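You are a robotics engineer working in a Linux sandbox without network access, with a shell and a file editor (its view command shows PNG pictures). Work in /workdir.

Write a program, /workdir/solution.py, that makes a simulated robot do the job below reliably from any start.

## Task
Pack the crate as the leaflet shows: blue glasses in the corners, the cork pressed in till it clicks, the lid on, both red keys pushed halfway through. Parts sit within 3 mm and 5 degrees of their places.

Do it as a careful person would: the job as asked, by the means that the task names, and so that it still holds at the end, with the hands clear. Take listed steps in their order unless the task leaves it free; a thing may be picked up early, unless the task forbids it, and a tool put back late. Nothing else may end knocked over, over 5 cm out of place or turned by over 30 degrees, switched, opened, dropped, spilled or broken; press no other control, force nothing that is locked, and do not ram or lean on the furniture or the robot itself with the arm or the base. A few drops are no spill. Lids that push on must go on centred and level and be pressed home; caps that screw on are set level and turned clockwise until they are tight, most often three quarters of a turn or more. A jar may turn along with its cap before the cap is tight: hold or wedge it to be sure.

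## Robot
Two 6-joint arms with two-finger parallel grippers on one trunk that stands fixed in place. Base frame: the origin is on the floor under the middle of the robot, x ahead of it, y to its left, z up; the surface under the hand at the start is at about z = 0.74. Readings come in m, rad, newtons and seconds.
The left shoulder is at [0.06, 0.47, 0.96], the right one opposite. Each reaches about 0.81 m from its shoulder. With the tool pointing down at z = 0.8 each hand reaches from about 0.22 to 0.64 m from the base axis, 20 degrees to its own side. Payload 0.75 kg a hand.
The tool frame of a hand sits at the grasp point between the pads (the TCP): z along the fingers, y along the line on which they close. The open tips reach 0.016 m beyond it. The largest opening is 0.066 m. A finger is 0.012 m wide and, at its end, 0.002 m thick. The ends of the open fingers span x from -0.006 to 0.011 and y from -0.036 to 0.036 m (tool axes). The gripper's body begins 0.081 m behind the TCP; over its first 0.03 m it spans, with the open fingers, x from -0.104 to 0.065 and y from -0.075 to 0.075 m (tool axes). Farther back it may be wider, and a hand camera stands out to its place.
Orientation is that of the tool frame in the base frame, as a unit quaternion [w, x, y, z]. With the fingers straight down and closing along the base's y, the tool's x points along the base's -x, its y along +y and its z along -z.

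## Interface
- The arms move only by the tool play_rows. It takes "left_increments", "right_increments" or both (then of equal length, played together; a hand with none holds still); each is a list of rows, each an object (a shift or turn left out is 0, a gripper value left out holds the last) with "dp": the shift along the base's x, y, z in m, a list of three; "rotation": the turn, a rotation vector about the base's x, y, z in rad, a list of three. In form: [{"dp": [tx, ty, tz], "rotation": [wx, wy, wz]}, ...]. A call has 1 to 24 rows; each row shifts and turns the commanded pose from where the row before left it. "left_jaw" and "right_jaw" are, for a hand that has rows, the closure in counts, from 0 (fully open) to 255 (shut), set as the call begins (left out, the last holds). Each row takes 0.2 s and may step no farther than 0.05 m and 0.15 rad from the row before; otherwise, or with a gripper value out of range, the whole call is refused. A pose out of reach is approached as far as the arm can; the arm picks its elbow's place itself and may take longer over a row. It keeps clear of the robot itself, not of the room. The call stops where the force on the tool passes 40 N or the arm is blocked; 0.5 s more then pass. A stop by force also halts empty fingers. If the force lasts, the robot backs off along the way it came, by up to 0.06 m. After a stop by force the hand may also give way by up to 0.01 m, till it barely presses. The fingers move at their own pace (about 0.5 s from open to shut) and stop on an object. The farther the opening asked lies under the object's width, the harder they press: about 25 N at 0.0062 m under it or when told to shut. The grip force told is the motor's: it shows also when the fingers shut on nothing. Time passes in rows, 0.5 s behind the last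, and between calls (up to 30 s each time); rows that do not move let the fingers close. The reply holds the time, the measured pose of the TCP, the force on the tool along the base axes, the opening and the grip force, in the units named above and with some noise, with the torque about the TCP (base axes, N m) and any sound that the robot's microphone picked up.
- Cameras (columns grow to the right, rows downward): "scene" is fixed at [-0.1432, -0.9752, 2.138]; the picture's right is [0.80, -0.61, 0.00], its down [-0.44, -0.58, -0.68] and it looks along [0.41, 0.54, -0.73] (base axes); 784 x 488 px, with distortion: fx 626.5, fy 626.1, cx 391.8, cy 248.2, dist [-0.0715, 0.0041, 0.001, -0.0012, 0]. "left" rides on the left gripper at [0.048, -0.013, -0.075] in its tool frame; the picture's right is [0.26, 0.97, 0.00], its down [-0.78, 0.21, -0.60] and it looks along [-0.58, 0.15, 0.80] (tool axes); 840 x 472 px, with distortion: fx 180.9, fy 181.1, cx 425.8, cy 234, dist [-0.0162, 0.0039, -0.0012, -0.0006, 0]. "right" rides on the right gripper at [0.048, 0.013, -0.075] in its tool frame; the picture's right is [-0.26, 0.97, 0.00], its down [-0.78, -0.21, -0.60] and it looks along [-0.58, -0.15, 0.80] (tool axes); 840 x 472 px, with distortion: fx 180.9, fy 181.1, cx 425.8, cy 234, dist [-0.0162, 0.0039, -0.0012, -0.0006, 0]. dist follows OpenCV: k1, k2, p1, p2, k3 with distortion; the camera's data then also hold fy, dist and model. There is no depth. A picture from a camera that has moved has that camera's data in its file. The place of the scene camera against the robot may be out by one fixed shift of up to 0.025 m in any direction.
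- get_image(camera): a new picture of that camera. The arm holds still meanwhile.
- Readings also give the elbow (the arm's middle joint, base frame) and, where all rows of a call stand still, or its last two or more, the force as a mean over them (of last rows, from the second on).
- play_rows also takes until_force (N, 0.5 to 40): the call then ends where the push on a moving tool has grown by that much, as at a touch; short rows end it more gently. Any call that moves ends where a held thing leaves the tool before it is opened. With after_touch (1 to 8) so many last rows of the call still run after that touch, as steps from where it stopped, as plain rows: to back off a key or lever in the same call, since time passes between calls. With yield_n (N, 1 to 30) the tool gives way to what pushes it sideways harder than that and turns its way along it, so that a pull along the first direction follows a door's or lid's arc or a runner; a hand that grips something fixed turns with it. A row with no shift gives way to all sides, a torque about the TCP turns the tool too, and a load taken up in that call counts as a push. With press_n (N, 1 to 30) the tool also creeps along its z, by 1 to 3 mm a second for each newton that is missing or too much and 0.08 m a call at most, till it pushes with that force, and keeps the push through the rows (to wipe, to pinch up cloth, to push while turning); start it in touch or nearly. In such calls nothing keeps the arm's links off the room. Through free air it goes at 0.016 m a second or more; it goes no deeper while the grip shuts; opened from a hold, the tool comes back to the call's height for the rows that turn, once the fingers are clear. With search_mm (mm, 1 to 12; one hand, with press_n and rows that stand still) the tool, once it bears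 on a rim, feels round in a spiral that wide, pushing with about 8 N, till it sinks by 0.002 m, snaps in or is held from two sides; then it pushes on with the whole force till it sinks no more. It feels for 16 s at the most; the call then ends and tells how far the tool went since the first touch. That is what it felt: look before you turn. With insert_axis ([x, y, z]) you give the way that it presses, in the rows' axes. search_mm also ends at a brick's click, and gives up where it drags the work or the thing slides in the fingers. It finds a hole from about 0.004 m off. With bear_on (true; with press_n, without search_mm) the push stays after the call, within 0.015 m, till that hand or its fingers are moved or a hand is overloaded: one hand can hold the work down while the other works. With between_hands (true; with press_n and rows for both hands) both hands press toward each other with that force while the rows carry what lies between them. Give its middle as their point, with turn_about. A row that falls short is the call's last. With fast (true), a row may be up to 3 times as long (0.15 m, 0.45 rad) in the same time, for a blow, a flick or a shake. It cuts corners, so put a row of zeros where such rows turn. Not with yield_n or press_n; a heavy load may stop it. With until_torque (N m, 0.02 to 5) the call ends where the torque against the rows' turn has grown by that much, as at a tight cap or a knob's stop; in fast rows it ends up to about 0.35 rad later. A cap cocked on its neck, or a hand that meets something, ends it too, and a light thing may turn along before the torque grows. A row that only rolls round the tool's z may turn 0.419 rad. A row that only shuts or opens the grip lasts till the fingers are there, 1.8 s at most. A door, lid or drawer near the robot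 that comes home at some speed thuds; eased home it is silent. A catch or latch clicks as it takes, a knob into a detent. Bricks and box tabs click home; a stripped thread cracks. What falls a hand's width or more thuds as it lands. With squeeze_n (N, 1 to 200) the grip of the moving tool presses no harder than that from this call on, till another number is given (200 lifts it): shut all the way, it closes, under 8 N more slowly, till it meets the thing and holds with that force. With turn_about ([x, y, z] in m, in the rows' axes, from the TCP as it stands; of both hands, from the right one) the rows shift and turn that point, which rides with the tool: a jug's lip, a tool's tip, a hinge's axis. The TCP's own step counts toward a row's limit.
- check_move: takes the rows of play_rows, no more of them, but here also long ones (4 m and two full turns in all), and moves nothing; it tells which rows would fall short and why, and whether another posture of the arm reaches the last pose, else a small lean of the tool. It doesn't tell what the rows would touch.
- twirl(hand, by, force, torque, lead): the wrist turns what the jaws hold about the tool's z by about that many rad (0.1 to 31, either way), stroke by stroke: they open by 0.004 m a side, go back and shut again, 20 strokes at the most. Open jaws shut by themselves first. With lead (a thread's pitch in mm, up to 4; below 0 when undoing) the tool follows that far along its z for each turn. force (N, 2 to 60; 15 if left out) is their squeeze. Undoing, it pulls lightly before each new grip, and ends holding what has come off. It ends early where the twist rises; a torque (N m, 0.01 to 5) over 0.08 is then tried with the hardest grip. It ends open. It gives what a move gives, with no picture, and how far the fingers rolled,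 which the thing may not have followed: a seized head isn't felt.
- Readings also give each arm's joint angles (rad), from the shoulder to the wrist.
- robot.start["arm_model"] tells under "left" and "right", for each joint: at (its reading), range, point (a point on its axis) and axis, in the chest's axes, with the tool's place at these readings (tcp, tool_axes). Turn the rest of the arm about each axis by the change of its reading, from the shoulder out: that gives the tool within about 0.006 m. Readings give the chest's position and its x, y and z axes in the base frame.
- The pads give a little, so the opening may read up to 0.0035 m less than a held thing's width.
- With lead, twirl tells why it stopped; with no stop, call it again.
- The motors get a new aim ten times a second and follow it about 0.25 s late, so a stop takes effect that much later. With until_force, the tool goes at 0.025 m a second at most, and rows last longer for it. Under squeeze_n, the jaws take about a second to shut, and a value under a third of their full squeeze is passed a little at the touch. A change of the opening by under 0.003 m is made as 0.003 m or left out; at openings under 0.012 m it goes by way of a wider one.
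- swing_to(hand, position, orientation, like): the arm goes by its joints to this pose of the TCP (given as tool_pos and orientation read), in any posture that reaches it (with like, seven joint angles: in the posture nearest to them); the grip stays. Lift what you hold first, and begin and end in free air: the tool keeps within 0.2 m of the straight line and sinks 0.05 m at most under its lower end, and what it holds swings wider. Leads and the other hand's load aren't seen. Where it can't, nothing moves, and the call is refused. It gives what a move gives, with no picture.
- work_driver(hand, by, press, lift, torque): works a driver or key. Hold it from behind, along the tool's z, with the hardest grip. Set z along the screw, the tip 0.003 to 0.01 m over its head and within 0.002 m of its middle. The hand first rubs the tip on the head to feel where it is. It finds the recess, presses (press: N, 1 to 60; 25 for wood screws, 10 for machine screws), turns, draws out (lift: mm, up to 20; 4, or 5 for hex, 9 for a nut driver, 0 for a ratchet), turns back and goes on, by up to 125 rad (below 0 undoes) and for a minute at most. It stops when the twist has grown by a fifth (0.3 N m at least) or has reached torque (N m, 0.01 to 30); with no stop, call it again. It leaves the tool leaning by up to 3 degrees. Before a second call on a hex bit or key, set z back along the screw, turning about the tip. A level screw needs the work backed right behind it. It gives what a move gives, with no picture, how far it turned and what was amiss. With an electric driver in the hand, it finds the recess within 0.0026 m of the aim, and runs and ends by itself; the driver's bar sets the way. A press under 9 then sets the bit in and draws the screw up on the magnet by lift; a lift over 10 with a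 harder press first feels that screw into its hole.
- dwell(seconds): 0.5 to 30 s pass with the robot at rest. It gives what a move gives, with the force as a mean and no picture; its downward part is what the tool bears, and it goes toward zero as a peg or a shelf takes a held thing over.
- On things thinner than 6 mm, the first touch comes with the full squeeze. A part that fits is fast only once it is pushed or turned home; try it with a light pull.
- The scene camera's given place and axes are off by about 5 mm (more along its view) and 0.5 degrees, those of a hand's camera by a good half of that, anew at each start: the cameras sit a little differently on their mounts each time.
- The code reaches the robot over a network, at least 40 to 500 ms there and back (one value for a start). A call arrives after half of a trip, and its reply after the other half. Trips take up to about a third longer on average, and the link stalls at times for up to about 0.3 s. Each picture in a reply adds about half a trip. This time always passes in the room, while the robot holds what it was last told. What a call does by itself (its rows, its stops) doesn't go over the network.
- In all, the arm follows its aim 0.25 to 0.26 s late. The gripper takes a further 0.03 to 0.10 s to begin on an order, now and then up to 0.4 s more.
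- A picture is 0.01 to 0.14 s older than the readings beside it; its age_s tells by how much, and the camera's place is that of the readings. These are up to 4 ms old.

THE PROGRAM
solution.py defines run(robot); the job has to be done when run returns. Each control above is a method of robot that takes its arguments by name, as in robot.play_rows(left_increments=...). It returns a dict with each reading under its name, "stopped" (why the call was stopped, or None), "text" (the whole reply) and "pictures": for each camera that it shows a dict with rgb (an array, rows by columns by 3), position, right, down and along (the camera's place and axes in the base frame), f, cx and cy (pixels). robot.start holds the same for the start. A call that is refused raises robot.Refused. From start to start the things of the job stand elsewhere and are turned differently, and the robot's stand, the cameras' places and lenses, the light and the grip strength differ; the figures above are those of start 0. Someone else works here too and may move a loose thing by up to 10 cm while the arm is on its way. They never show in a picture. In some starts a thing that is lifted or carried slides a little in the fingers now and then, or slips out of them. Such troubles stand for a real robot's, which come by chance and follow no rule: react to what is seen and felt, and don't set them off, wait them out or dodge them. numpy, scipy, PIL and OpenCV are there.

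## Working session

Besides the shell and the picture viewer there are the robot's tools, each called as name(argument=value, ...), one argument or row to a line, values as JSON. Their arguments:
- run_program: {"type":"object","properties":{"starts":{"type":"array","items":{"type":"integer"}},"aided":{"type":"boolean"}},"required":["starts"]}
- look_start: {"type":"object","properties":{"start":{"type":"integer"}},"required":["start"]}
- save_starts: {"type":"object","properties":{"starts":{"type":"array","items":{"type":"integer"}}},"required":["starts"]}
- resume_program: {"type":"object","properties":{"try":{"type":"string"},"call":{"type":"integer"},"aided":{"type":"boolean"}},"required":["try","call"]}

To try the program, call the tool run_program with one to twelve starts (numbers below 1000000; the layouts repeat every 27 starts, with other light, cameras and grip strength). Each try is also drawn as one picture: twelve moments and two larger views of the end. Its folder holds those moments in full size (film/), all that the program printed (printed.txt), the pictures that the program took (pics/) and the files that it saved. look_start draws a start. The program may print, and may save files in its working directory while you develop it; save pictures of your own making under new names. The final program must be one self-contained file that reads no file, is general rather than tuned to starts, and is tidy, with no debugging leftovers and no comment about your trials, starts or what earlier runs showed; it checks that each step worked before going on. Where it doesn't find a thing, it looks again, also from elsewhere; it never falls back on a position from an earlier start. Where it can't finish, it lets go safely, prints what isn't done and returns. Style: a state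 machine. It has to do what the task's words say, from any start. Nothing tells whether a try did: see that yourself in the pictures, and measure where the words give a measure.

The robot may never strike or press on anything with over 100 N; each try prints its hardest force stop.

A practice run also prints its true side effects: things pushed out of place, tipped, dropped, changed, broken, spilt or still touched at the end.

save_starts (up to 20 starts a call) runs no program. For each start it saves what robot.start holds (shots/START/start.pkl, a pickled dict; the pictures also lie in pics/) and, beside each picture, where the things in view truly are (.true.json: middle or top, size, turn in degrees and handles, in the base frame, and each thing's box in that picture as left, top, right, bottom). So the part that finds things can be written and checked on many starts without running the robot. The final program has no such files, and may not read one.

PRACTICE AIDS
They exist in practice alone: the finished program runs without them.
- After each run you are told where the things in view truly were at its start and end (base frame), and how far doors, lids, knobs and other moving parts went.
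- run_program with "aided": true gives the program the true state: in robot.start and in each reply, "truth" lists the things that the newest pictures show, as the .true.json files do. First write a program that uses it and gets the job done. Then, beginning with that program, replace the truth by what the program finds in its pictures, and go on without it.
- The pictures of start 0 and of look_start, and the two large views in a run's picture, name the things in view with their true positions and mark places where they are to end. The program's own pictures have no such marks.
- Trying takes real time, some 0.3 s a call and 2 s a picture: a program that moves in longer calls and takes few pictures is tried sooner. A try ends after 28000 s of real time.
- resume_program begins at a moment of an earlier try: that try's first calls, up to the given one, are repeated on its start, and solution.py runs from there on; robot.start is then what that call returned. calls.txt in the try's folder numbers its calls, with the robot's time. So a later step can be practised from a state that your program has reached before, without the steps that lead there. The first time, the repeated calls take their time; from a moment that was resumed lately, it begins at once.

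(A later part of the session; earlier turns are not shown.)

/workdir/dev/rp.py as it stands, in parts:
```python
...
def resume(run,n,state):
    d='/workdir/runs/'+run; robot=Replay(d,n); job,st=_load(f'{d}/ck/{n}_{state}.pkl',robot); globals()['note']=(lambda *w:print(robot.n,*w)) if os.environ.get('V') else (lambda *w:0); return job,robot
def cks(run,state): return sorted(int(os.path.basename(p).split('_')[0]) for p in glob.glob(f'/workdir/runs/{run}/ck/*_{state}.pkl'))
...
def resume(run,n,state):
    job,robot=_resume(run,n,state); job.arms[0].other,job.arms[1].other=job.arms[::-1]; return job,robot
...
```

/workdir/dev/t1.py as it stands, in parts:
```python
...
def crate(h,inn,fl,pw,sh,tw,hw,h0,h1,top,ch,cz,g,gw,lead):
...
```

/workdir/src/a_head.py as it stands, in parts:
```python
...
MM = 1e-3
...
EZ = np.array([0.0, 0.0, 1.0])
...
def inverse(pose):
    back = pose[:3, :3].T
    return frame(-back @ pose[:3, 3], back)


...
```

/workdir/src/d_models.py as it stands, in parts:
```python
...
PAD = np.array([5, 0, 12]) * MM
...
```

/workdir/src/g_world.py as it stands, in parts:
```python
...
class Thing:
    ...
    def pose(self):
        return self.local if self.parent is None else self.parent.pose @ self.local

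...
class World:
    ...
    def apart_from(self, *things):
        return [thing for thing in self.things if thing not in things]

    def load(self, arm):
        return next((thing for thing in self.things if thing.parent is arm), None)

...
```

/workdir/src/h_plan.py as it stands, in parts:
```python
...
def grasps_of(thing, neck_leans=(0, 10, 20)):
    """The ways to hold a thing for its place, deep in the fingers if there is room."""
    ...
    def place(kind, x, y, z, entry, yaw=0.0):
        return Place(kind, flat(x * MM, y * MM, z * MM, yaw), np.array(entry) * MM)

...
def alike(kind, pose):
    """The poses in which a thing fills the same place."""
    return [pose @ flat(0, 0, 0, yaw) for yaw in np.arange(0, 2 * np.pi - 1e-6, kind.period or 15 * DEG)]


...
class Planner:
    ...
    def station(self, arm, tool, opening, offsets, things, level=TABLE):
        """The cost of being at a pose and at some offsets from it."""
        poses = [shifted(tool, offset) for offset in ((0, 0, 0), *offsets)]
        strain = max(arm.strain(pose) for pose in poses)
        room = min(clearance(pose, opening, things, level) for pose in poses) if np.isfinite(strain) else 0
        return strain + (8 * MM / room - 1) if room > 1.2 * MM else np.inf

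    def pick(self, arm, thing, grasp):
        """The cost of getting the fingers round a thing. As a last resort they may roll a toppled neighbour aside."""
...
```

run_program(
  starts=[243,244,245,247,248,251,254],
  aided=true,
)

```text
start 243: the program ran to its end; ended at 379 s after 187 calls; force stops 0; side effects: none; picture: runs/029_start243/film.png
truly, at the start (base frame, m): plywood crate middle [0.461, 0.06, 0.798], turned -91.0 degrees; crate lid middle [0.728, -0.242, 0.757], turned -106.0 degrees; card divider middle [0.526, 0.318, 0.769], turned -92.0 degrees; card divider middle [0.56, 0.317, 0.769], turned -92.0 degrees; card divider middle [0.594, 0.316, 0.769], turned -92.0 degrees; card divider middle [0.628, 0.315, 0.769], turned -92.0 degrees; green flask middle [0.446, 0.394, 0.777], turned 161.0 degrees; red lid key middle [0.481, 0.267, 0.756], turned -78.0 degrees; red lid key middle [0.609, 0.089, 0.748], turned 15.0 degrees; blue cordial glass middle [0.548, -0.149, 0.779], turned 79.0 degrees; blue cordial glass middle [0.536, -0.214, 0.779], turned 79.0 degrees; blue cordial glass middle [0.524, -0.279, 0.779], turned 79.0 degrees; blue cordial glass middle [0.512, -0.344, 0.779], turned 79.0 degrees; orange cordial glass middle [0.483, -0.137, 0.779], turned 79.0 degrees; orange cordial glass middle [0.471, -0.202, 0.779], turned 79.0 degrees; orange cordial glass middle [0.459, -0.267, 0.779], turned 79.0 degrees
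truly, at the end (base frame, m): plywood crate middle [0.322, -0.007, 0.798], turned -91.0 degrees; crate lid middle [0.728, -0.242, 0.757], turned -106.0 degrees; card divider middle [0.294, -0.006, 0.769], turned 89.0 degrees; card divider middle [0.349, -0.008, 0.769], turned -91.0 degrees; card divider middle [0.595, 0.316, 0.769], turned -92.0 degrees; card divider middle [0.629, 0.315, 0.769], turned -92.0 degrees; green flask middle [0.446, 0.393, 0.777], turned 162.0 degrees; red lid key middle [0.484, 0.268, 0.756], turned -80.0 degrees; red lid key middle [0.609, 0.089, 0.748], turned 15.0 degrees; blue cordial glass middle [0.548, -0.149, 0.779], turned 79.0 degrees; blue cordial glass middle [0.536, -0.214, 0.779], turned 79.0 degrees; blue cordial glass middle [0.524, -0.279, 0.779], turned 79.0 degrees; blue cordial glass middle [0.512, -0.344, 0.779], turned 79.0 degrees; orange cordial glass middle [0.483, -0.137, 0.779], turned 79.0 degrees; orange cordial glass middle [0.471, -0.202, 0.779], turned 79.0 degrees; orange cordial glass middle [0.459, -0.267, 0.779], turned 79.0 degrees

start 244: the program ran to its end; ended at 428 s after 200 calls; force stops 0; side effects: none; picture: runs/029_start244/film.png
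truly, at the start (base frame, m): plywood crate middle [0.471, 0.06, 0.798], turned -79.0 degrees; crate lid middle [0.709, -0.223, 0.757], turned -80.0 degrees; card divider middle [0.528, 0.31, 0.769], turned -90.0 degrees; card divider middle [0.562, 0.31, 0.769], turned -90.0 degrees; card divider middle [0.596, 0.31, 0.769], turned -90.0 degrees; card divider middle [0.63, 0.31, 0.769], turned -90.0 degrees; green flask middle [0.421, 0.405, 0.774], turned 63.0 degrees; red lid key middle [0.304, 0.257, 0.748], turned 118.0 degrees; red lid key middle [0.384, 0.208, 0.748], turned 166.0 degrees; blue cordial glass middle [0.529, -0.118, 0.779], turned 93.0 degrees; blue cordial glass middle [0.532, -0.184, 0.779], turned 93.0 degrees; blue cordial glass middle [0.536, -0.25, 0.779], turned 93.0 degrees; blue cordial glass middle [0.539, -0.316, 0.779], turned 93.0 degrees; orange cordial glass middle [0.463, -0.121, 0.779], turned 93.0 degrees; orange cordial glass middle [0.466, -0.187, 0.779], turned 93.0 degrees; orange cordial glass middle [0.47, -0.253, 0.779], turned 93.0 degrees
truly, at the end (base frame, m): plywood crate middle [0.316, 0.003, 0.798], turned -89.0 degrees; crate lid middle [0.709, -0.223, 0.757], turned -80.0 degrees; card divider middle [0.289, 0.003, 0.769], turned 91.0 degrees; card divider middle [0.343, 0.003, 0.769], turned -89.0 degrees; card divider middle [0.599, 0.307, 0.769], turned -91.0 degrees; card divider middle [0.633, 0.307, 0.769], turned -91.0 degrees; green flask middle [0.424, 0.405, 0.773], turned 63.0 degrees; red lid key middle [0.384, 0.208, 0.748], turned 166.0 degrees; blue cordial glass middle [0.529, -0.118, 0.779], turned 93.0 degrees; blue cordial glass middle [0.532, -0.184, 0.779], turned 93.0 degrees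; blue cordial glass middle [0.536, -0.25, 0.779], turned 93.0 degrees; blue cordial glass middle [0.539, -0.316, 0.779], turned 93.0 degrees; orange cordial glass middle [0.463, -0.121, 0.779], turned 93.0 degrees; orange cordial glass middle [0.466, -0.187, 0.779], turned 93.0 degrees; orange cordial glass middle [0.47, -0.253, 0.779], turned 93.0 degrees; orange cordial glass middle [0.473, -0.319, 0.779], turned 93.0 degrees

start 245: the program ran to its end; ended at 410 s after 187 calls; force stops 0; side effects: none; picture: runs/029_start245/film.png
truly, at the start (base frame, m): plywood crate middle [0.484, 0.027, 0.798], turned -95.0 degrees; crate lid middle [0.699, -0.234, 0.757], turned -95.0 degrees; card divider middle [0.527, 0.301, 0.769], turned -97.0 degrees; card divider middle [0.561, 0.297, 0.769], turned -97.0 degrees; card divider middle [0.594, 0.292, 0.769], turned -97.0 degrees; card divider middle [0.628, 0.288, 0.769], turned -97.0 degrees; green flask middle [0.461, 0.414, 0.777], turned 101.0 degrees; red lid key middle [0.291, 0.195, 0.748], turned -38.0 degrees; red lid key middle [0.481, 0.241, 0.756], turned -97.0 degrees; blue cordial glass middle [0.537, -0.142, 0.779], turned 89.0 degrees; blue cordial glass middle [0.535, -0.208, 0.779], turned 89.0 degrees; blue cordial glass middle [0.534, -0.274, 0.779], turned 89.0 degrees; blue cordial glass middle [0.532, -0.34, 0.779], turned 89.0 degrees; orange cordial glass middle [0.471, -0.141, 0.779], turned 89.0 degrees; orange cordial glass middle [0.469, -0.207, 0.779], turned 89.0 degrees; orange cordial glass middle [0.468, -0.273, 0.779], turned 89.0 degrees
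truly, at the end (base frame, m): plywood crate middle [0.318, 0.005, 0.798], turned -90.0 degrees; crate lid middle [0.699, -0.234, 0.757], turned -95.0 degrees; card divider middle [0.291, 0.005, 0.769], turned -90.0 degrees; card divider middle [0.346, 0.005, 0.769], turned -90.0 degrees; card divider middle [0.593, 0.293, 0.769], turned -97.0 degrees; card divider middle [0.627, 0.288, 0.769], turned -97.0 degrees; green flask middle [0.46, 0.415, 0.777], turned 100.0 degrees; red lid key middle [0.291, 0.195, 0.748], turned -38.0 degrees; red lid key middle [0.479, 0.241, 0.756], turned -97.0 degrees; blue cordial glass middle [0.537, -0.142, 0.779], turned 89.0 degrees; blue cordial glass middle [0.535, -0.208, 0.779], turned 89.0 degrees; blue cordial glass middle [0.534, -0.274, 0.779], turned 89.0 degrees; blue cordial glass middle [0.532, -0.34, 0.779], turned 89.0 degrees; orange cordial glass middle [0.471, -0.141, 0.779], turned 89.0 degrees; orange cordial glass middle [0.469, -0.207, 0.779], turned 89.0 degrees; orange cordial glass middle [0.468, -0.273, 0.779], turned 89.0 degrees

start 247: the program ran to its end; ended at 316 s after 158 calls; force stops 0; side effects: none; picture: runs/029_start247/film.png
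truly, at the start (base frame, m): plywood crate middle [0.462, 0.039, 0.798], turned -87.0 degrees; crate lid middle [0.719, -0.206, 0.757], turned -96.0 degrees; card divider middle [0.527, 0.291, 0.769], turned -98.0 degrees; card divider middle [0.56, 0.286, 0.769], turned -98.0 degrees; card divider middle [0.594, 0.282, 0.769], turned -98.0 degrees; card divider middle [0.628, 0.277, 0.769], turned -98.0 degrees; green flask middle [0.376, 0.331, 0.769], turned -84.0 degrees; red lid key middle [0.435, 0.207, 0.756], turned 83.0 degrees; red lid key middle [0.304, 0.217, 0.748], turned 145.0 degrees; blue cordial glass middle [0.543, -0.122, 0.779], turned 89.0 degrees; blue cordial glass middle [0.542, -0.188, 0.779], turned 89.0 degrees; blue cordial glass middle [0.54, -0.254, 0.779], turned 89.0 degrees; blue cordial glass middle [0.539, -0.32, 0.779], turned 89.0 degrees; orange cordial glass middle [0.477, -0.121, 0.779], turned 89.0 degrees; orange cordial glass middle [0.476, -0.187, 0.779], turned 89.0 degrees; orange cordial glass middle [0.474, -0.253, 0.779], turned 89.0 degrees
truly, at the end (base frame, m): plywood crate middle [0.311, 0.0, 0.798], turned -89.0 degrees; crate lid middle [0.719, -0.206, 0.757], turned -96.0 degrees; card divider middle [0.339, 0.0, 0.769], turned -89.0 degrees; card divider middle [0.283, 0.0, 0.769], turned -90.0 degrees; card divider middle [0.609, 0.28, 0.769], turned -98.0 degrees; card divider middle [0.643, 0.275, 0.769], turned -98.0 degrees; green flask middle [0.376, 0.331, 0.769], turned -84.0 degrees; red lid key middle [0.446, 0.206, 0.756], turned 83.0 degrees; red lid key middle [0.304, 0.217, 0.748], turned 145.0 degrees; blue cordial glass middle [0.543, -0.122, 0.779], turned 89.0 degrees; blue cordial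 glass middle [0.542, -0.188, 0.779], turned 89.0 degrees; blue cordial glass middle [0.54, -0.254, 0.779], turned 89.0 degrees; blue cordial glass middle [0.539, -0.32, 0.779], turned 89.0 degrees; orange cordial glass middle [0.477, -0.121, 0.779], turned 89.0 degrees; orange cordial glass middle [0.476, -0.187, 0.779], turned 89.0 degrees; orange cordial glass middle [0.474, -0.253, 0.779], turned 89.0 degrees

start 248: the program ran to its end; ended at 588 s after 304 calls; force stops 0; side effects: none; picture: runs/029_start248/film.png
truly, at the start (base frame, m): plywood crate middle [0.491, 0.024, 0.798], turned -87.0 degrees; crate lid middle [0.702, -0.256, 0.757], turned -89.0 degrees; card divider middle [0.528, 0.31, 0.769], turned -90.0 degrees; card divider middle [0.562, 0.31, 0.769], turned -90.0 degrees; card divider middle [0.596, 0.31, 0.769], turned -90.0 degrees; card divider middle [0.63, 0.31, 0.769], turned -90.0 degrees; green flask middle [0.449, 0.356, 0.777], turned 20.0 degrees; red lid key middle [0.372, 0.189, 0.748], turned 104.0 degrees; red lid key middle [0.63, 0.138, 0.748], turned 77.0 degrees; blue cordial glass middle [0.53, -0.153, 0.779], turned 94.0 degrees; blue cordial glass middle [0.535, -0.219, 0.779], turned 94.0 degrees; blue cordial glass middle [0.54, -0.285, 0.779], turned 94.0 degrees; blue cordial glass middle [0.545, -0.351, 0.779], turned 94.0 degrees; orange cordial glass middle [0.465, -0.158, 0.779], turned 94.0 degrees; orange cordial glass middle [0.469, -0.224, 0.779], turned 94.0 degrees; orange cordial glass middle [0.474, -0.29, 0.779], turned 94.0 degrees
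truly, at the end (base frame, m): plywood crate middle [0.31, 0.003, 0.798], turned -91.0 degrees; crate lid middle [0.702, -0.256, 0.757], turned -89.0 degrees; card divider middle [0.337, 0.002, 0.769], turned -91.0 degrees; card divider middle [0.282, 0.003, 0.769], turned -91.0 degrees; card divider middle [0.569, 0.311, 0.764], turned -91.0 degrees; card divider middle [0.309, -0.025, 0.769], turned -1.0 degrees; green flask middle [0.445, 0.355, 0.777], turned 21.0 degrees; red lid key middle [0.372, 0.189, 0.748], turned 104.0 degrees; red lid key middle [0.63, 0.138, 0.748], turned 77.0 degrees; blue cordial glass middle [0.53, -0.153, 0.779], turned 94.0 degrees; blue cordial glass middle [0.535, -0.219, 0.779], turned 94.0 degrees; blue cordial glass middle [0.54, -0.285, 0.779], turned 94.0 degrees; blue cordial glass middle [0.545, -0.351, 0.779], turned 94.0 degrees; orange cordial glass middle [0.465, -0.158, 0.779], turned 94.0 degrees; orange cordial glass middle [0.469, -0.224, 0.779], turned 94.0 degrees; orange cordial glass middle [0.474, -0.29, 0.779], turned 94.0 degrees

start 251: the program ran to its end; ended at 585 s after 288 calls; force stops 0; side effects: none; picture: runs/029_start251/film.png
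truly, at the start (base frame, m): plywood crate middle [0.464, 0.066, 0.798], turned -92.0 degrees; crate lid middle [0.714, -0.23, 0.757], turned -79.0 degrees; card divider middle [0.532, 0.298, 0.769], turned -92.0 degrees; card divider middle [0.566, 0.297, 0.769], turned -92.0 degrees; card divider middle [0.6, 0.296, 0.769], turned -92.0 degrees; card divider middle [0.634, 0.295, 0.769], turned -92.0 degrees; green flask middle [0.423, 0.391, 0.773], turned 162.0 degrees; red lid key middle [0.361, 0.302, 0.748], turned 149.0 degrees; red lid key middle [0.392, 0.212, 0.748], turned 141.0 degrees; blue cordial glass middle [0.537, -0.132, 0.779], turned 84.0 degrees; blue cordial glass middle [0.531, -0.197, 0.779], turned 84.0 degrees; blue cordial glass middle [0.524, -0.263, 0.779], turned 84.0 degrees; blue cordial glass middle [0.517, -0.328, 0.779], turned 84.0 degrees; orange cordial glass middle [0.472, -0.125, 0.779], turned 84.0 degrees; orange cordial glass middle [0.465, -0.191, 0.779], turned 84.0 degrees; orange cordial glass middle [0.458, -0.256, 0.779], turned 84.0 degrees
truly, at the end (base frame, m): plywood crate middle [0.315, 0.005, 0.798], turned -90.0 degrees; crate lid middle [0.714, -0.23, 0.757], turned -79.0 degrees; card divider middle [0.343, 0.005, 0.769], turned -90.0 degrees; card divider middle [0.287, 0.005, 0.769], turned -90.0 degrees; card divider middle [0.608, 0.298, 0.764], turned -92.0 degrees; green flask middle [0.417, 0.392, 0.773], turned 163.0 degrees; red lid key middle [0.361, 0.302, 0.748], turned 149.0 degrees; red lid key middle [0.392, 0.212, 0.748], turned 141.0 degrees; blue cordial glass middle [0.537, -0.132, 0.779], turned 84.0 degrees; blue cordial glass middle [0.531, -0.197, 0.779], turned 84.0 degrees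; blue cordial glass middle [0.524, -0.263, 0.779], turned 84.0 degrees; blue cordial glass middle [0.517, -0.328, 0.779], turned 84.0 degrees; orange cordial glass middle [0.472, -0.125, 0.779], turned 84.0 degrees; orange cordial glass middle [0.465, -0.191, 0.779], turned 84.0 degrees; orange cordial glass middle [0.458, -0.256, 0.779], turned 84.0 degrees; orange cordial glass middle [0.452, -0.322, 0.779], turned 84.0 degrees

start 254: the program ran to its end; ended at 436 s after 215 calls; force stops 0; side effects: none; picture: runs/029_start254/film.png
truly, at the start (base frame, m): plywood crate middle [0.503, 0.035, 0.798], turned -90.0 degrees; crate lid middle [0.707, -0.219, 0.757], turned -82.0 degrees; card divider middle [0.536, 0.308, 0.769], turned -90.0 degrees; card divider middle [0.57, 0.309, 0.769], turned -90.0 degrees; card divider middle [0.604, 0.309, 0.769], turned -90.0 degrees; card divider middle [0.638, 0.309, 0.769], turned -90.0 degrees; green flask middle [0.358, 0.333, 0.769], turned 123.0 degrees; red lid key middle [0.313, 0.204, 0.748], turned -144.0 degrees; red lid key middle [0.377, 0.085, 0.748], turned -96.0 degrees; blue cordial glass middle [0.538, -0.131, 0.779], turned 90.0 degrees; blue cordial glass middle [0.538, -0.197, 0.779], turned 90.0 degrees; blue cordial glass middle [0.538, -0.263, 0.779], turned 90.0 degrees; blue cordial glass middle [0.538, -0.329, 0.779], turned 90.0 degrees; orange cordial glass middle [0.472, -0.131, 0.779], turned 90.0 degrees; orange cordial glass middle [0.472, -0.197, 0.779], turned 90.0 degrees; orange cordial glass middle [0.472, -0.263, 0.779], turned 90.0 degrees
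truly, at the end (base frame, m): plywood crate middle [0.314, 0.004, 0.798], turned -89.0 degrees; crate lid middle [0.707, -0.219, 0.757], turned -82.0 degrees; card divider middle [0.286, 0.004, 0.769], turned 91.0 degrees; card divider middle [0.341, 0.005, 0.769], turned -89.0 degrees; card divider middle [0.609, 0.31, 0.769], turned -88.0 degrees; card divider middle [0.643, 0.311, 0.769], turned -88.0 degrees; green flask middle [0.358, 0.333, 0.769], turned 123.0 degrees; red lid key middle [0.313, 0.204, 0.748], turned -144.0 degrees; red lid key middle [0.265, 0.264, 0.748], turned 30.0 degrees; blue cordial glass middle [0.538, -0.131, 0.779], turned 90.0 degrees; blue cordial glass middle [0.538, -0.197, 0.779], turned 90.0 degrees; blue cordial glass middle [0.538, -0.263, 0.779], turned 90.0 degrees; blue cordial glass middle [0.538, -0.329, 0.779], turned 90.0 degrees; orange cordial glass middle [0.472, -0.131, 0.779], turned 90.0 degrees; orange cordial glass middle [0.472, -0.197, 0.779], turned 90.0 degrees; orange cordial glass middle [0.472, -0.263, 0.779], turned 90.0 degrees
```

```bash
cd /workdir; for s in 243 244 245 247 248 251 254; do echo "== $s"; sed -n '/INJECT/,$p' runs/029_start$s/log.txt | grep -E "trouble|found div|shut|END|Error|TRUE" | cut -c1-120 | sed 's/divider with its slots/div/' | awk '{k=$4 $5 $6 $7 $8 $9; if(c[k]++<2) print}' | tail -n +2 | head -12; done
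```

```text
== 243
  87  28  199 found div up 0.81 1.0 [488.7 329.3 763.8] 86 False
  96  30  229   shut [-0.1 -0.6 0.4 0.1 0.5 -0.2] opening 1.8 [-0.8 0.3 4.0]
 121  38  265   TRUE card divider [27.0 -2.0 29.0] yaw 0.0 tilt 0 crate [-4.8 7.6 0.4]
 142  40  301   shut [0.3 -0.3 -4.4 0.2 -0.4 -0.0] opening 41.6 [-0.9 -1.0 13.6]
 146  40  311   TRUE card divider [349.0 -9.0 769.0] -90.0 0
 156  43  325   shut [-1.3 3.3 -2.8 -0.6 -0.1 0.2] opening 2.3 [-1.6 -1.4 1.5]
 182  51  365   TRUE card divider [-28.0 0.5 29.0] yaw 0.0 tilt 0 crate [-4.2 7.4 1.2]
 187  51  379 END cpu 59.866854554 MB 321
== 244
  89  28  206 found div up 0.73 1.0 [494.4 307.7 749.9] 87 False
  98  30  234   shut [0.2 0.6 0.7 -0.0 -0.6 -0.1] opening 1.7 [-3.9 1.2 0.1]
 121  38  269   TRUE card divider [27.0 -0.5 29.0] yaw 0.0 tilt 0 crate [-2.2 -1.8 -0.7]
 121  38  269 trouble: the div up is out of reach
 158  48  351   shut [0.3 -0.9 -2.5 0.3 -0.4 0.2] opening 41.6 [-5.1 0.4 18.2]
 161  48  360   TRUE card divider [343.0 2.0 769.0] -89.0 0
 171  51  374   shut [0.6 -1.7 -0.2 -0.3 0.2 0.4] opening 2.0 [-0.3 -3.5 2.9]
 197  59  416   TRUE card divider [-27.0 0.5 29.0] yaw 0.0 tilt 0 crate [-2.7 -2.1 -0.8]
 200  59  428 END cpu 64.036485428 MB 314
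== 245
  90  28  216 found div up 0.81 1.0 [486.8 305.4 759.1] 91 False
  99  30  248   shut [0.2 1.1 -0.8 -0.1 -0.0 -0.2] opening 2.2 [1.3 0.4 5.2]
 126  38  290   TRUE card divider [27.0 0.5 29.0] yaw 0.0 tilt 0 crate [0.1 -2.4 -0.7]
 142  40  326   shut [1.5 1.4 -5.2 0.0 -0.2 0.1] opening 41.4 [0.2 0.7 4.2]
 146  40  335   TRUE card divider [345.0 5.0 769.0] -89.0 0
 158  43  354   shut [-0.7 -0.1 -0.5 -0.1 -0.5 -0.3] opening 1.9 [1.6 -0.7 2.5]
 184  51  397   TRUE card divider [-27.0 0.0 29.0] yaw 0.0 tilt 0 crate [0.6 -1.8 0.3]
 187  51  410 END cpu 58.445082846 MB 316
== 247
 154  48  303   TRUE card divider [-28.0 0.5 29.0] yaw -1.0 tilt 0 crate [6.2 -0.2 -0.7]
 158  48  316 END cpu 46.097491928 MB 322
== 248
 196  55  386 found div down 0.81 1.0 [573.7 310.6 764.9] 89 False
 205  57  410   shut [-1.2 0.9 -2.5 0.2 0.2 -0.1] opening 1.9 [-2.8 1.0 -0.9]
 230  65  448   TRUE card divider [-0.5 -28.0 29.0] yaw -90.0 tilt 180 crate [4.5 0.2 0.6]
 250  67  488   shut [0.7 -2.3 -3.1 -0.1 -0.3 0.1] opening 37.1 [1.5 -0.5 12.3]
 251  67  490 trouble: the fingers missed the div down
 260  69  505 found div down 0.83 1.0 [570.3 310.9 765.2] 87 False
 272  71  533   shut [0.7 -0.3 -5.3 0.1 0.1 0.0] opening 41.7 [-2.9 -0.3 3.4]
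 275  71  542   TRUE card divider [337.0 2.0 769.0] -91.0 0
 276  71  543   TRUE card divider [337.0 2.0 769.0] -91.0 0
 302  72  581   TRUE card divider [569.0 311.0 764.0] -91.0 90
 304  72  588 END cpu 71.515610942 MB 313
== 251
 204  58  392 found div down 0.72 1.0 [609.5 293.4 766.2] 92 False
 215  60  423   shut [-0.9 -0.3 7.2 0.4 -0.5 -0.2] opening 0.0 [2.0 -0.5 -0.4]
 216  60  425 trouble: the fingers missed the div down
 224  62  439 found div down 0.8 1.0 [609.2 293.2 766.3] 94 False
 258  72  529   shut [-0.3 -1.1 -3.2 -0.1 0.5 0.1] opening 41.5 [4.5 -0.3 7.5]
 262  72  540   TRUE card divider [315.0 -22.0 769.0] 0.0 180
 263  72  541   TRUE card divider [315.0 -22.0 769.0] 0.0 180
 286  73  577   TRUE card divider [608.0 298.0 764.0] -92.0 90
 288  73  584 END cpu 90.377692091 MB 316
== 254
 117  31  256 found div up 0.8 1.0 [501.0 303.0 749.1] 90 False
 128  33  286   shut [0.2 -0.1 -2.4 0.2 0.2 0.3] opening 2.3 [1.8 0.5 4.6]
 156  41  327   TRUE card divider [27.0 0.5 29.0] yaw 0.0 tilt 0 crate [2.2 -2.9 -0.8]
 173  43  360   shut [0.8 -0.6 -1.6 0.5 -0.1 -0.1] opening 41.4 [-2.4 1.2 16.8]
 176  43  369   TRUE card divider [341.0 5.0 769.0] -89.0 0
 186  46  383   shut [0.2 -1.5 -0.1 -0.1 0.1 0.1] opening 2.1 [-0.8 -1.9 0.0]
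 211  54  423   TRUE card divider [-28.0 0.5 29.0] yaw 0.0 tilt 0 crate [1.7 -2.7 -0.8]
 215  54  436 END cpu 56.760806698 MB 312
```

```bash
cd /workdir/dev
awk '$1>=258 && $1<=266' ../runs/029_start251/log.txt | cut -c1-150 | sed 's/divider with its slots/div/'; cat > k6.py <<'E'
from l3 import *
for run,n in (('029_start251',262),('029_start248',275)):
  n=[k for k in cks(run,'choose') if k>=n][0]
  job,robot=resume(run,n,'choose'); w=job.world; t=w.load(job.arms[0]); a=job.arms[1]; place=job.todo[0]
  print(run,n,t.middle/MM,t.pose[:3,2],t.pose[:3,1],'holder',job.arms[0].pose[:3,3]/MM,job.arms[0].pose[:3,2],t.grasp.edgewise,'held at',inverse(t.local)[:3,3]/MM,place.pose[:3,3]/MM)
  others=w.apart_from(t); entry=job.crate.pose[:3,:3]@place.entry; out=[]
  for g in grasps_of(t):
    c=job.planner.pick(a,t,g); es=[job.planner.station(a,goal@inverse(g.held),.014,[entry+.025*EZ,entry],others) for goal in alike(t.kind,job.crate.pose@place.pose)]
    out.append('%d/%.0f:%.0f|%.0f'%(round((g.pose[2,3]+(g.pose[:3,:3]@PAD)[2])/MM),np.degrees(np.arctan2(g.pose[1,2],-g.pose[2,2]))*np.sign(g.pose[0,1]),c,min(es)))
  print(' '.join(out))
E
python k6.py
```

```text
 258  72  529   shut [-0.3 -1.1 -3.2 -0.1 0.5 0.1] opening 41.5 [4.5 -0.3 7.5]
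 262  72  540   TRUE card divider [315.0 -22.0 769.0] 0.0 180
 263  72  541   TRUE card divider [315.0 -22.0 769.0] 0.0 180
 264  72  542   TRUE card divider [315.0 -22.0 769.0] 0.0 180
 265  72  544   TRUE card divider [315.0 -22.0 769.0] 0.0 180
 266  72  545   TRUE card divider [315.0 -22.0 769.0] 0.0 180
029_start251 262 [419.9   0.4 923.4] [-0.  -0.7  0.7] [ 1. -0.  0.] holder [380.6  10.1 932.8] [ 0.  -0.7 -0.7] True held at [-13.4 -39.3  21. ] [ 0.  27.5  7.5]
25/20:0|inf 25/10:0|inf 25/-0:1|inf 25/-10:5|inf 25/-20:inf|inf 25/-30:inf|inf 25/-40:inf|inf 25/20:inf|inf 25/10:inf|inf 25/-0:inf|inf 25/-10:inf|inf 25/-20:inf|inf 25/-30:inf|inf 25/-40:inf|inf 30/20:0|inf 30/10:0|inf 30/-0:0|inf 30/-10:2|inf 30/-20:7|inf 30/-30:inf|5 30/-40:inf|inf 30/20:inf|inf 30/10:inf|inf 30/-0:inf|inf 30/-10:inf|inf 30/-20:inf|inf 30/-30:inf|5 30/-40:inf|inf
029_start248 275 [418.9   1.1 923.7] [ 0.  -0.7  0.7] [ 1. -0. -0.] holder [380.7   9.1 931.8] [-0.  -0.7 -0.7] True held at [-11.2 -38.3  21. ] [ 0.  27.5  7.5]
25/20:0|inf 25/10:0|inf 25/-0:1|inf 25/-10:inf|inf 25/-20:inf|inf 25/-30:inf|inf 25/-40:inf|inf 25/20:inf|inf 25/10:inf|inf 25/-0:inf|inf 25/-10:inf|inf 25/-20:inf|inf 25/-30:inf|inf 25/-40:inf|inf 30/20:0|inf 30/10:0|inf 30/-0:0|inf 30/-10:1|inf 30/-20:inf|inf 30/-30:inf|5 30/-40:inf|inf 30/20:inf|inf 30/10:inf|inf 30/-0:inf|inf 30/-10:inf|inf 30/-20:inf|inf 30/-30:inf|5 30/-40:inf|inf
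```

```bash
cd /workdir; wc -l src/*.py; cat dev/mode.py | head -20; diff -r bak/src_ctx12_a src | grep -v pycache | head -200
```

```text
    95 src/a_head.py
   108 src/b_shape.py
   251 src/c_view.py
   138 src/d_models.py
   235 src/e_arm.py
    68 src/f_calib.py
   363 src/g_world.py
   331 src/h_plan.py
   259 src/i_scout.py
   524 src/j_job.py
  2372 total
def setup(job):
    g=globals(); g['job']=job
    g['SPEC']={220:([0,1],[('slots up',1,2,0.5)]),
      243:([0,1],[('slots up',1,2,0.5,-7,-22,30)]),244:([0,1],[('slots up',1,2,0.5,-25,-22,18)]),245:([0,1],[('slots up',1,2,0.5,-42,15,18)]),
      247:([0,1],[('slots up',2,2,0.5,-6,-22,30)]),248:([0,1,2,3],[('slots down',1,2,0.5,-6,-22,30)]),251:([0,1,2,3],[('slots down',2,2,0.5,-6,-22,30)]),
      252:([0,1],[('slots up',1,2,0.5,6,12,30)]),254:([0,1],[('slots up',1,2,0.5,-14,-22,30)])}
    exec(open('/workdir/dev/inject.py').read(),g)
diff -r bak/src_ctx12_a/e_arm.py src/e_arm.py
105c105
<         self.opening = reply[self.hand + "_grip_width"]
---
>         self.opening, self.force = reply[self.hand + "_grip_width"], np.array(reply[self.hand + "_force"])
181c181
<         scale, owed = np.array([1, 1, 0.1]), 0
---
>         scale, owed, before = np.array([1, 1, 0.1]), 0, self.force[2]
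185c185,186
<             if miss[2] > -1.2 * MM and size(miss[:2]) + lever * abs(miss[5]) < across or owed > 8 * MM:
---
>             held_up = owed > 8 * MM or self.force[2] > before + 15
>             if held_up or miss[2] > -1.2 * MM and size(miss[:2]) + lever * abs(miss[5]) < across:
194c195
<             owed = max(owed + apply(self.pose, point)[2] - here[2, 3] - onward[2], 0)
---
>             owed = max(owed + apply(self.pose, point)[2] - here[2, 3] - slopes[2] @ step, 0)
diff -r bak/src_ctx12_a/g_world.py src/g_world.py
314,317c314,318
<             level = self.ground(spot[:3, 3])
<             level -= 0.02 * (level > TABLE + 0.03 and abs(degrees) < 45)
<             guess = shifted(spot, level * EZ) @ resting(kind.shape, degrees)
<             matches.append(self.match(kind, guess, views, spread, self.things))
---
>             level, base = self.ground(spot[:3, 3]), self.under(spot[:3, 3])
>             levels = [level - 0.02 * (base in self.all(Kinds.crate) and abs(degrees) < 45)]
>             levels += [TABLE + RAIL_TOP * MM] * (base in self.all(Kinds.rack) and degrees % 90 == 0)
>             guesses = [shifted(spot, level * EZ) @ resting(kind.shape, degrees) for level in levels]
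>             matches += [self.match(kind, guess, views, spread, self.things) for guess in guesses]
diff -r bak/src_ctx12_a/h_plan.py src/h_plan.py
71,72c71,72
<                 for along, lean, opening in product((-44, 44, -72, 72), range(0, 45, 10), (56, 49))
<                 for grasp in grasps_at([(0, along, 2 + 5 * np.sin(lean * DEG))], (90, -90), [lean], 42, opening,
---
>                 for along, lean, opening in product((-44, 44, -72, 72, -81, 81), range(0, 45, 10), (56, 49))
>                 for grasp in grasps_at([(0, along, 4.5 + 5 * np.sin(lean * DEG))], (90, -90), [lean], 42, opening,
163c163,164
<         `goals` are pairs of a pose and its own cost. A held thing is taken over only with the grasps given.
---
>         `goals` are pairs of a pose and its own cost. A held thing is taken over only with the grasps given;
>         one that cannot be stood aside goes on as first planned, though it may sit a little otherwise in the fingers.
165c166,167
<         options = [(0, 0, arm, thing.grasp._replace(held=thing.local)) for arm in self.arms if thing.parent is arm]
---
>         options = [(0, 0, arm, thing.grasp._replace(held=held)) for arm in self.arms if thing.parent is arm
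>                    for held in [thing.local] + [thing.grasp.held] * thing.kind.tight]
diff -r bak/src_ctx12_a/j_job.py src/j_job.py
23a24
>         self.searched = []  # the views of the last search
88a90
>         self.searched = views
229a232,237
>     def side_views(self):
>         """Views of a fallen divider from elsewhere; the hand that takes it cannot judge its tilt alone."""
>         if self.plan.thing.parent in self.arms:
>             return [self.pilot.look(self.plan.thing.parent)]
>         return list(self.searched) if self.plan.grasp.edgewise else []
> 
233c241
<         tool, views = thing.pose @ grasp.pose, []
---
>         tool, views = thing.pose @ grasp.pose, self.side_views()
240c248
<             if views:
---
>             if doubt < 1:
254c262
<         arm.creep(shifted(tool, -3 * MM * EZ * grasp.edgewise), PAD, 1.5 * MM)
---
>         arm.creep(shifted(tool, -5.5 * MM * EZ * grasp.edgewise), PAD, 1.5 * MM)
```

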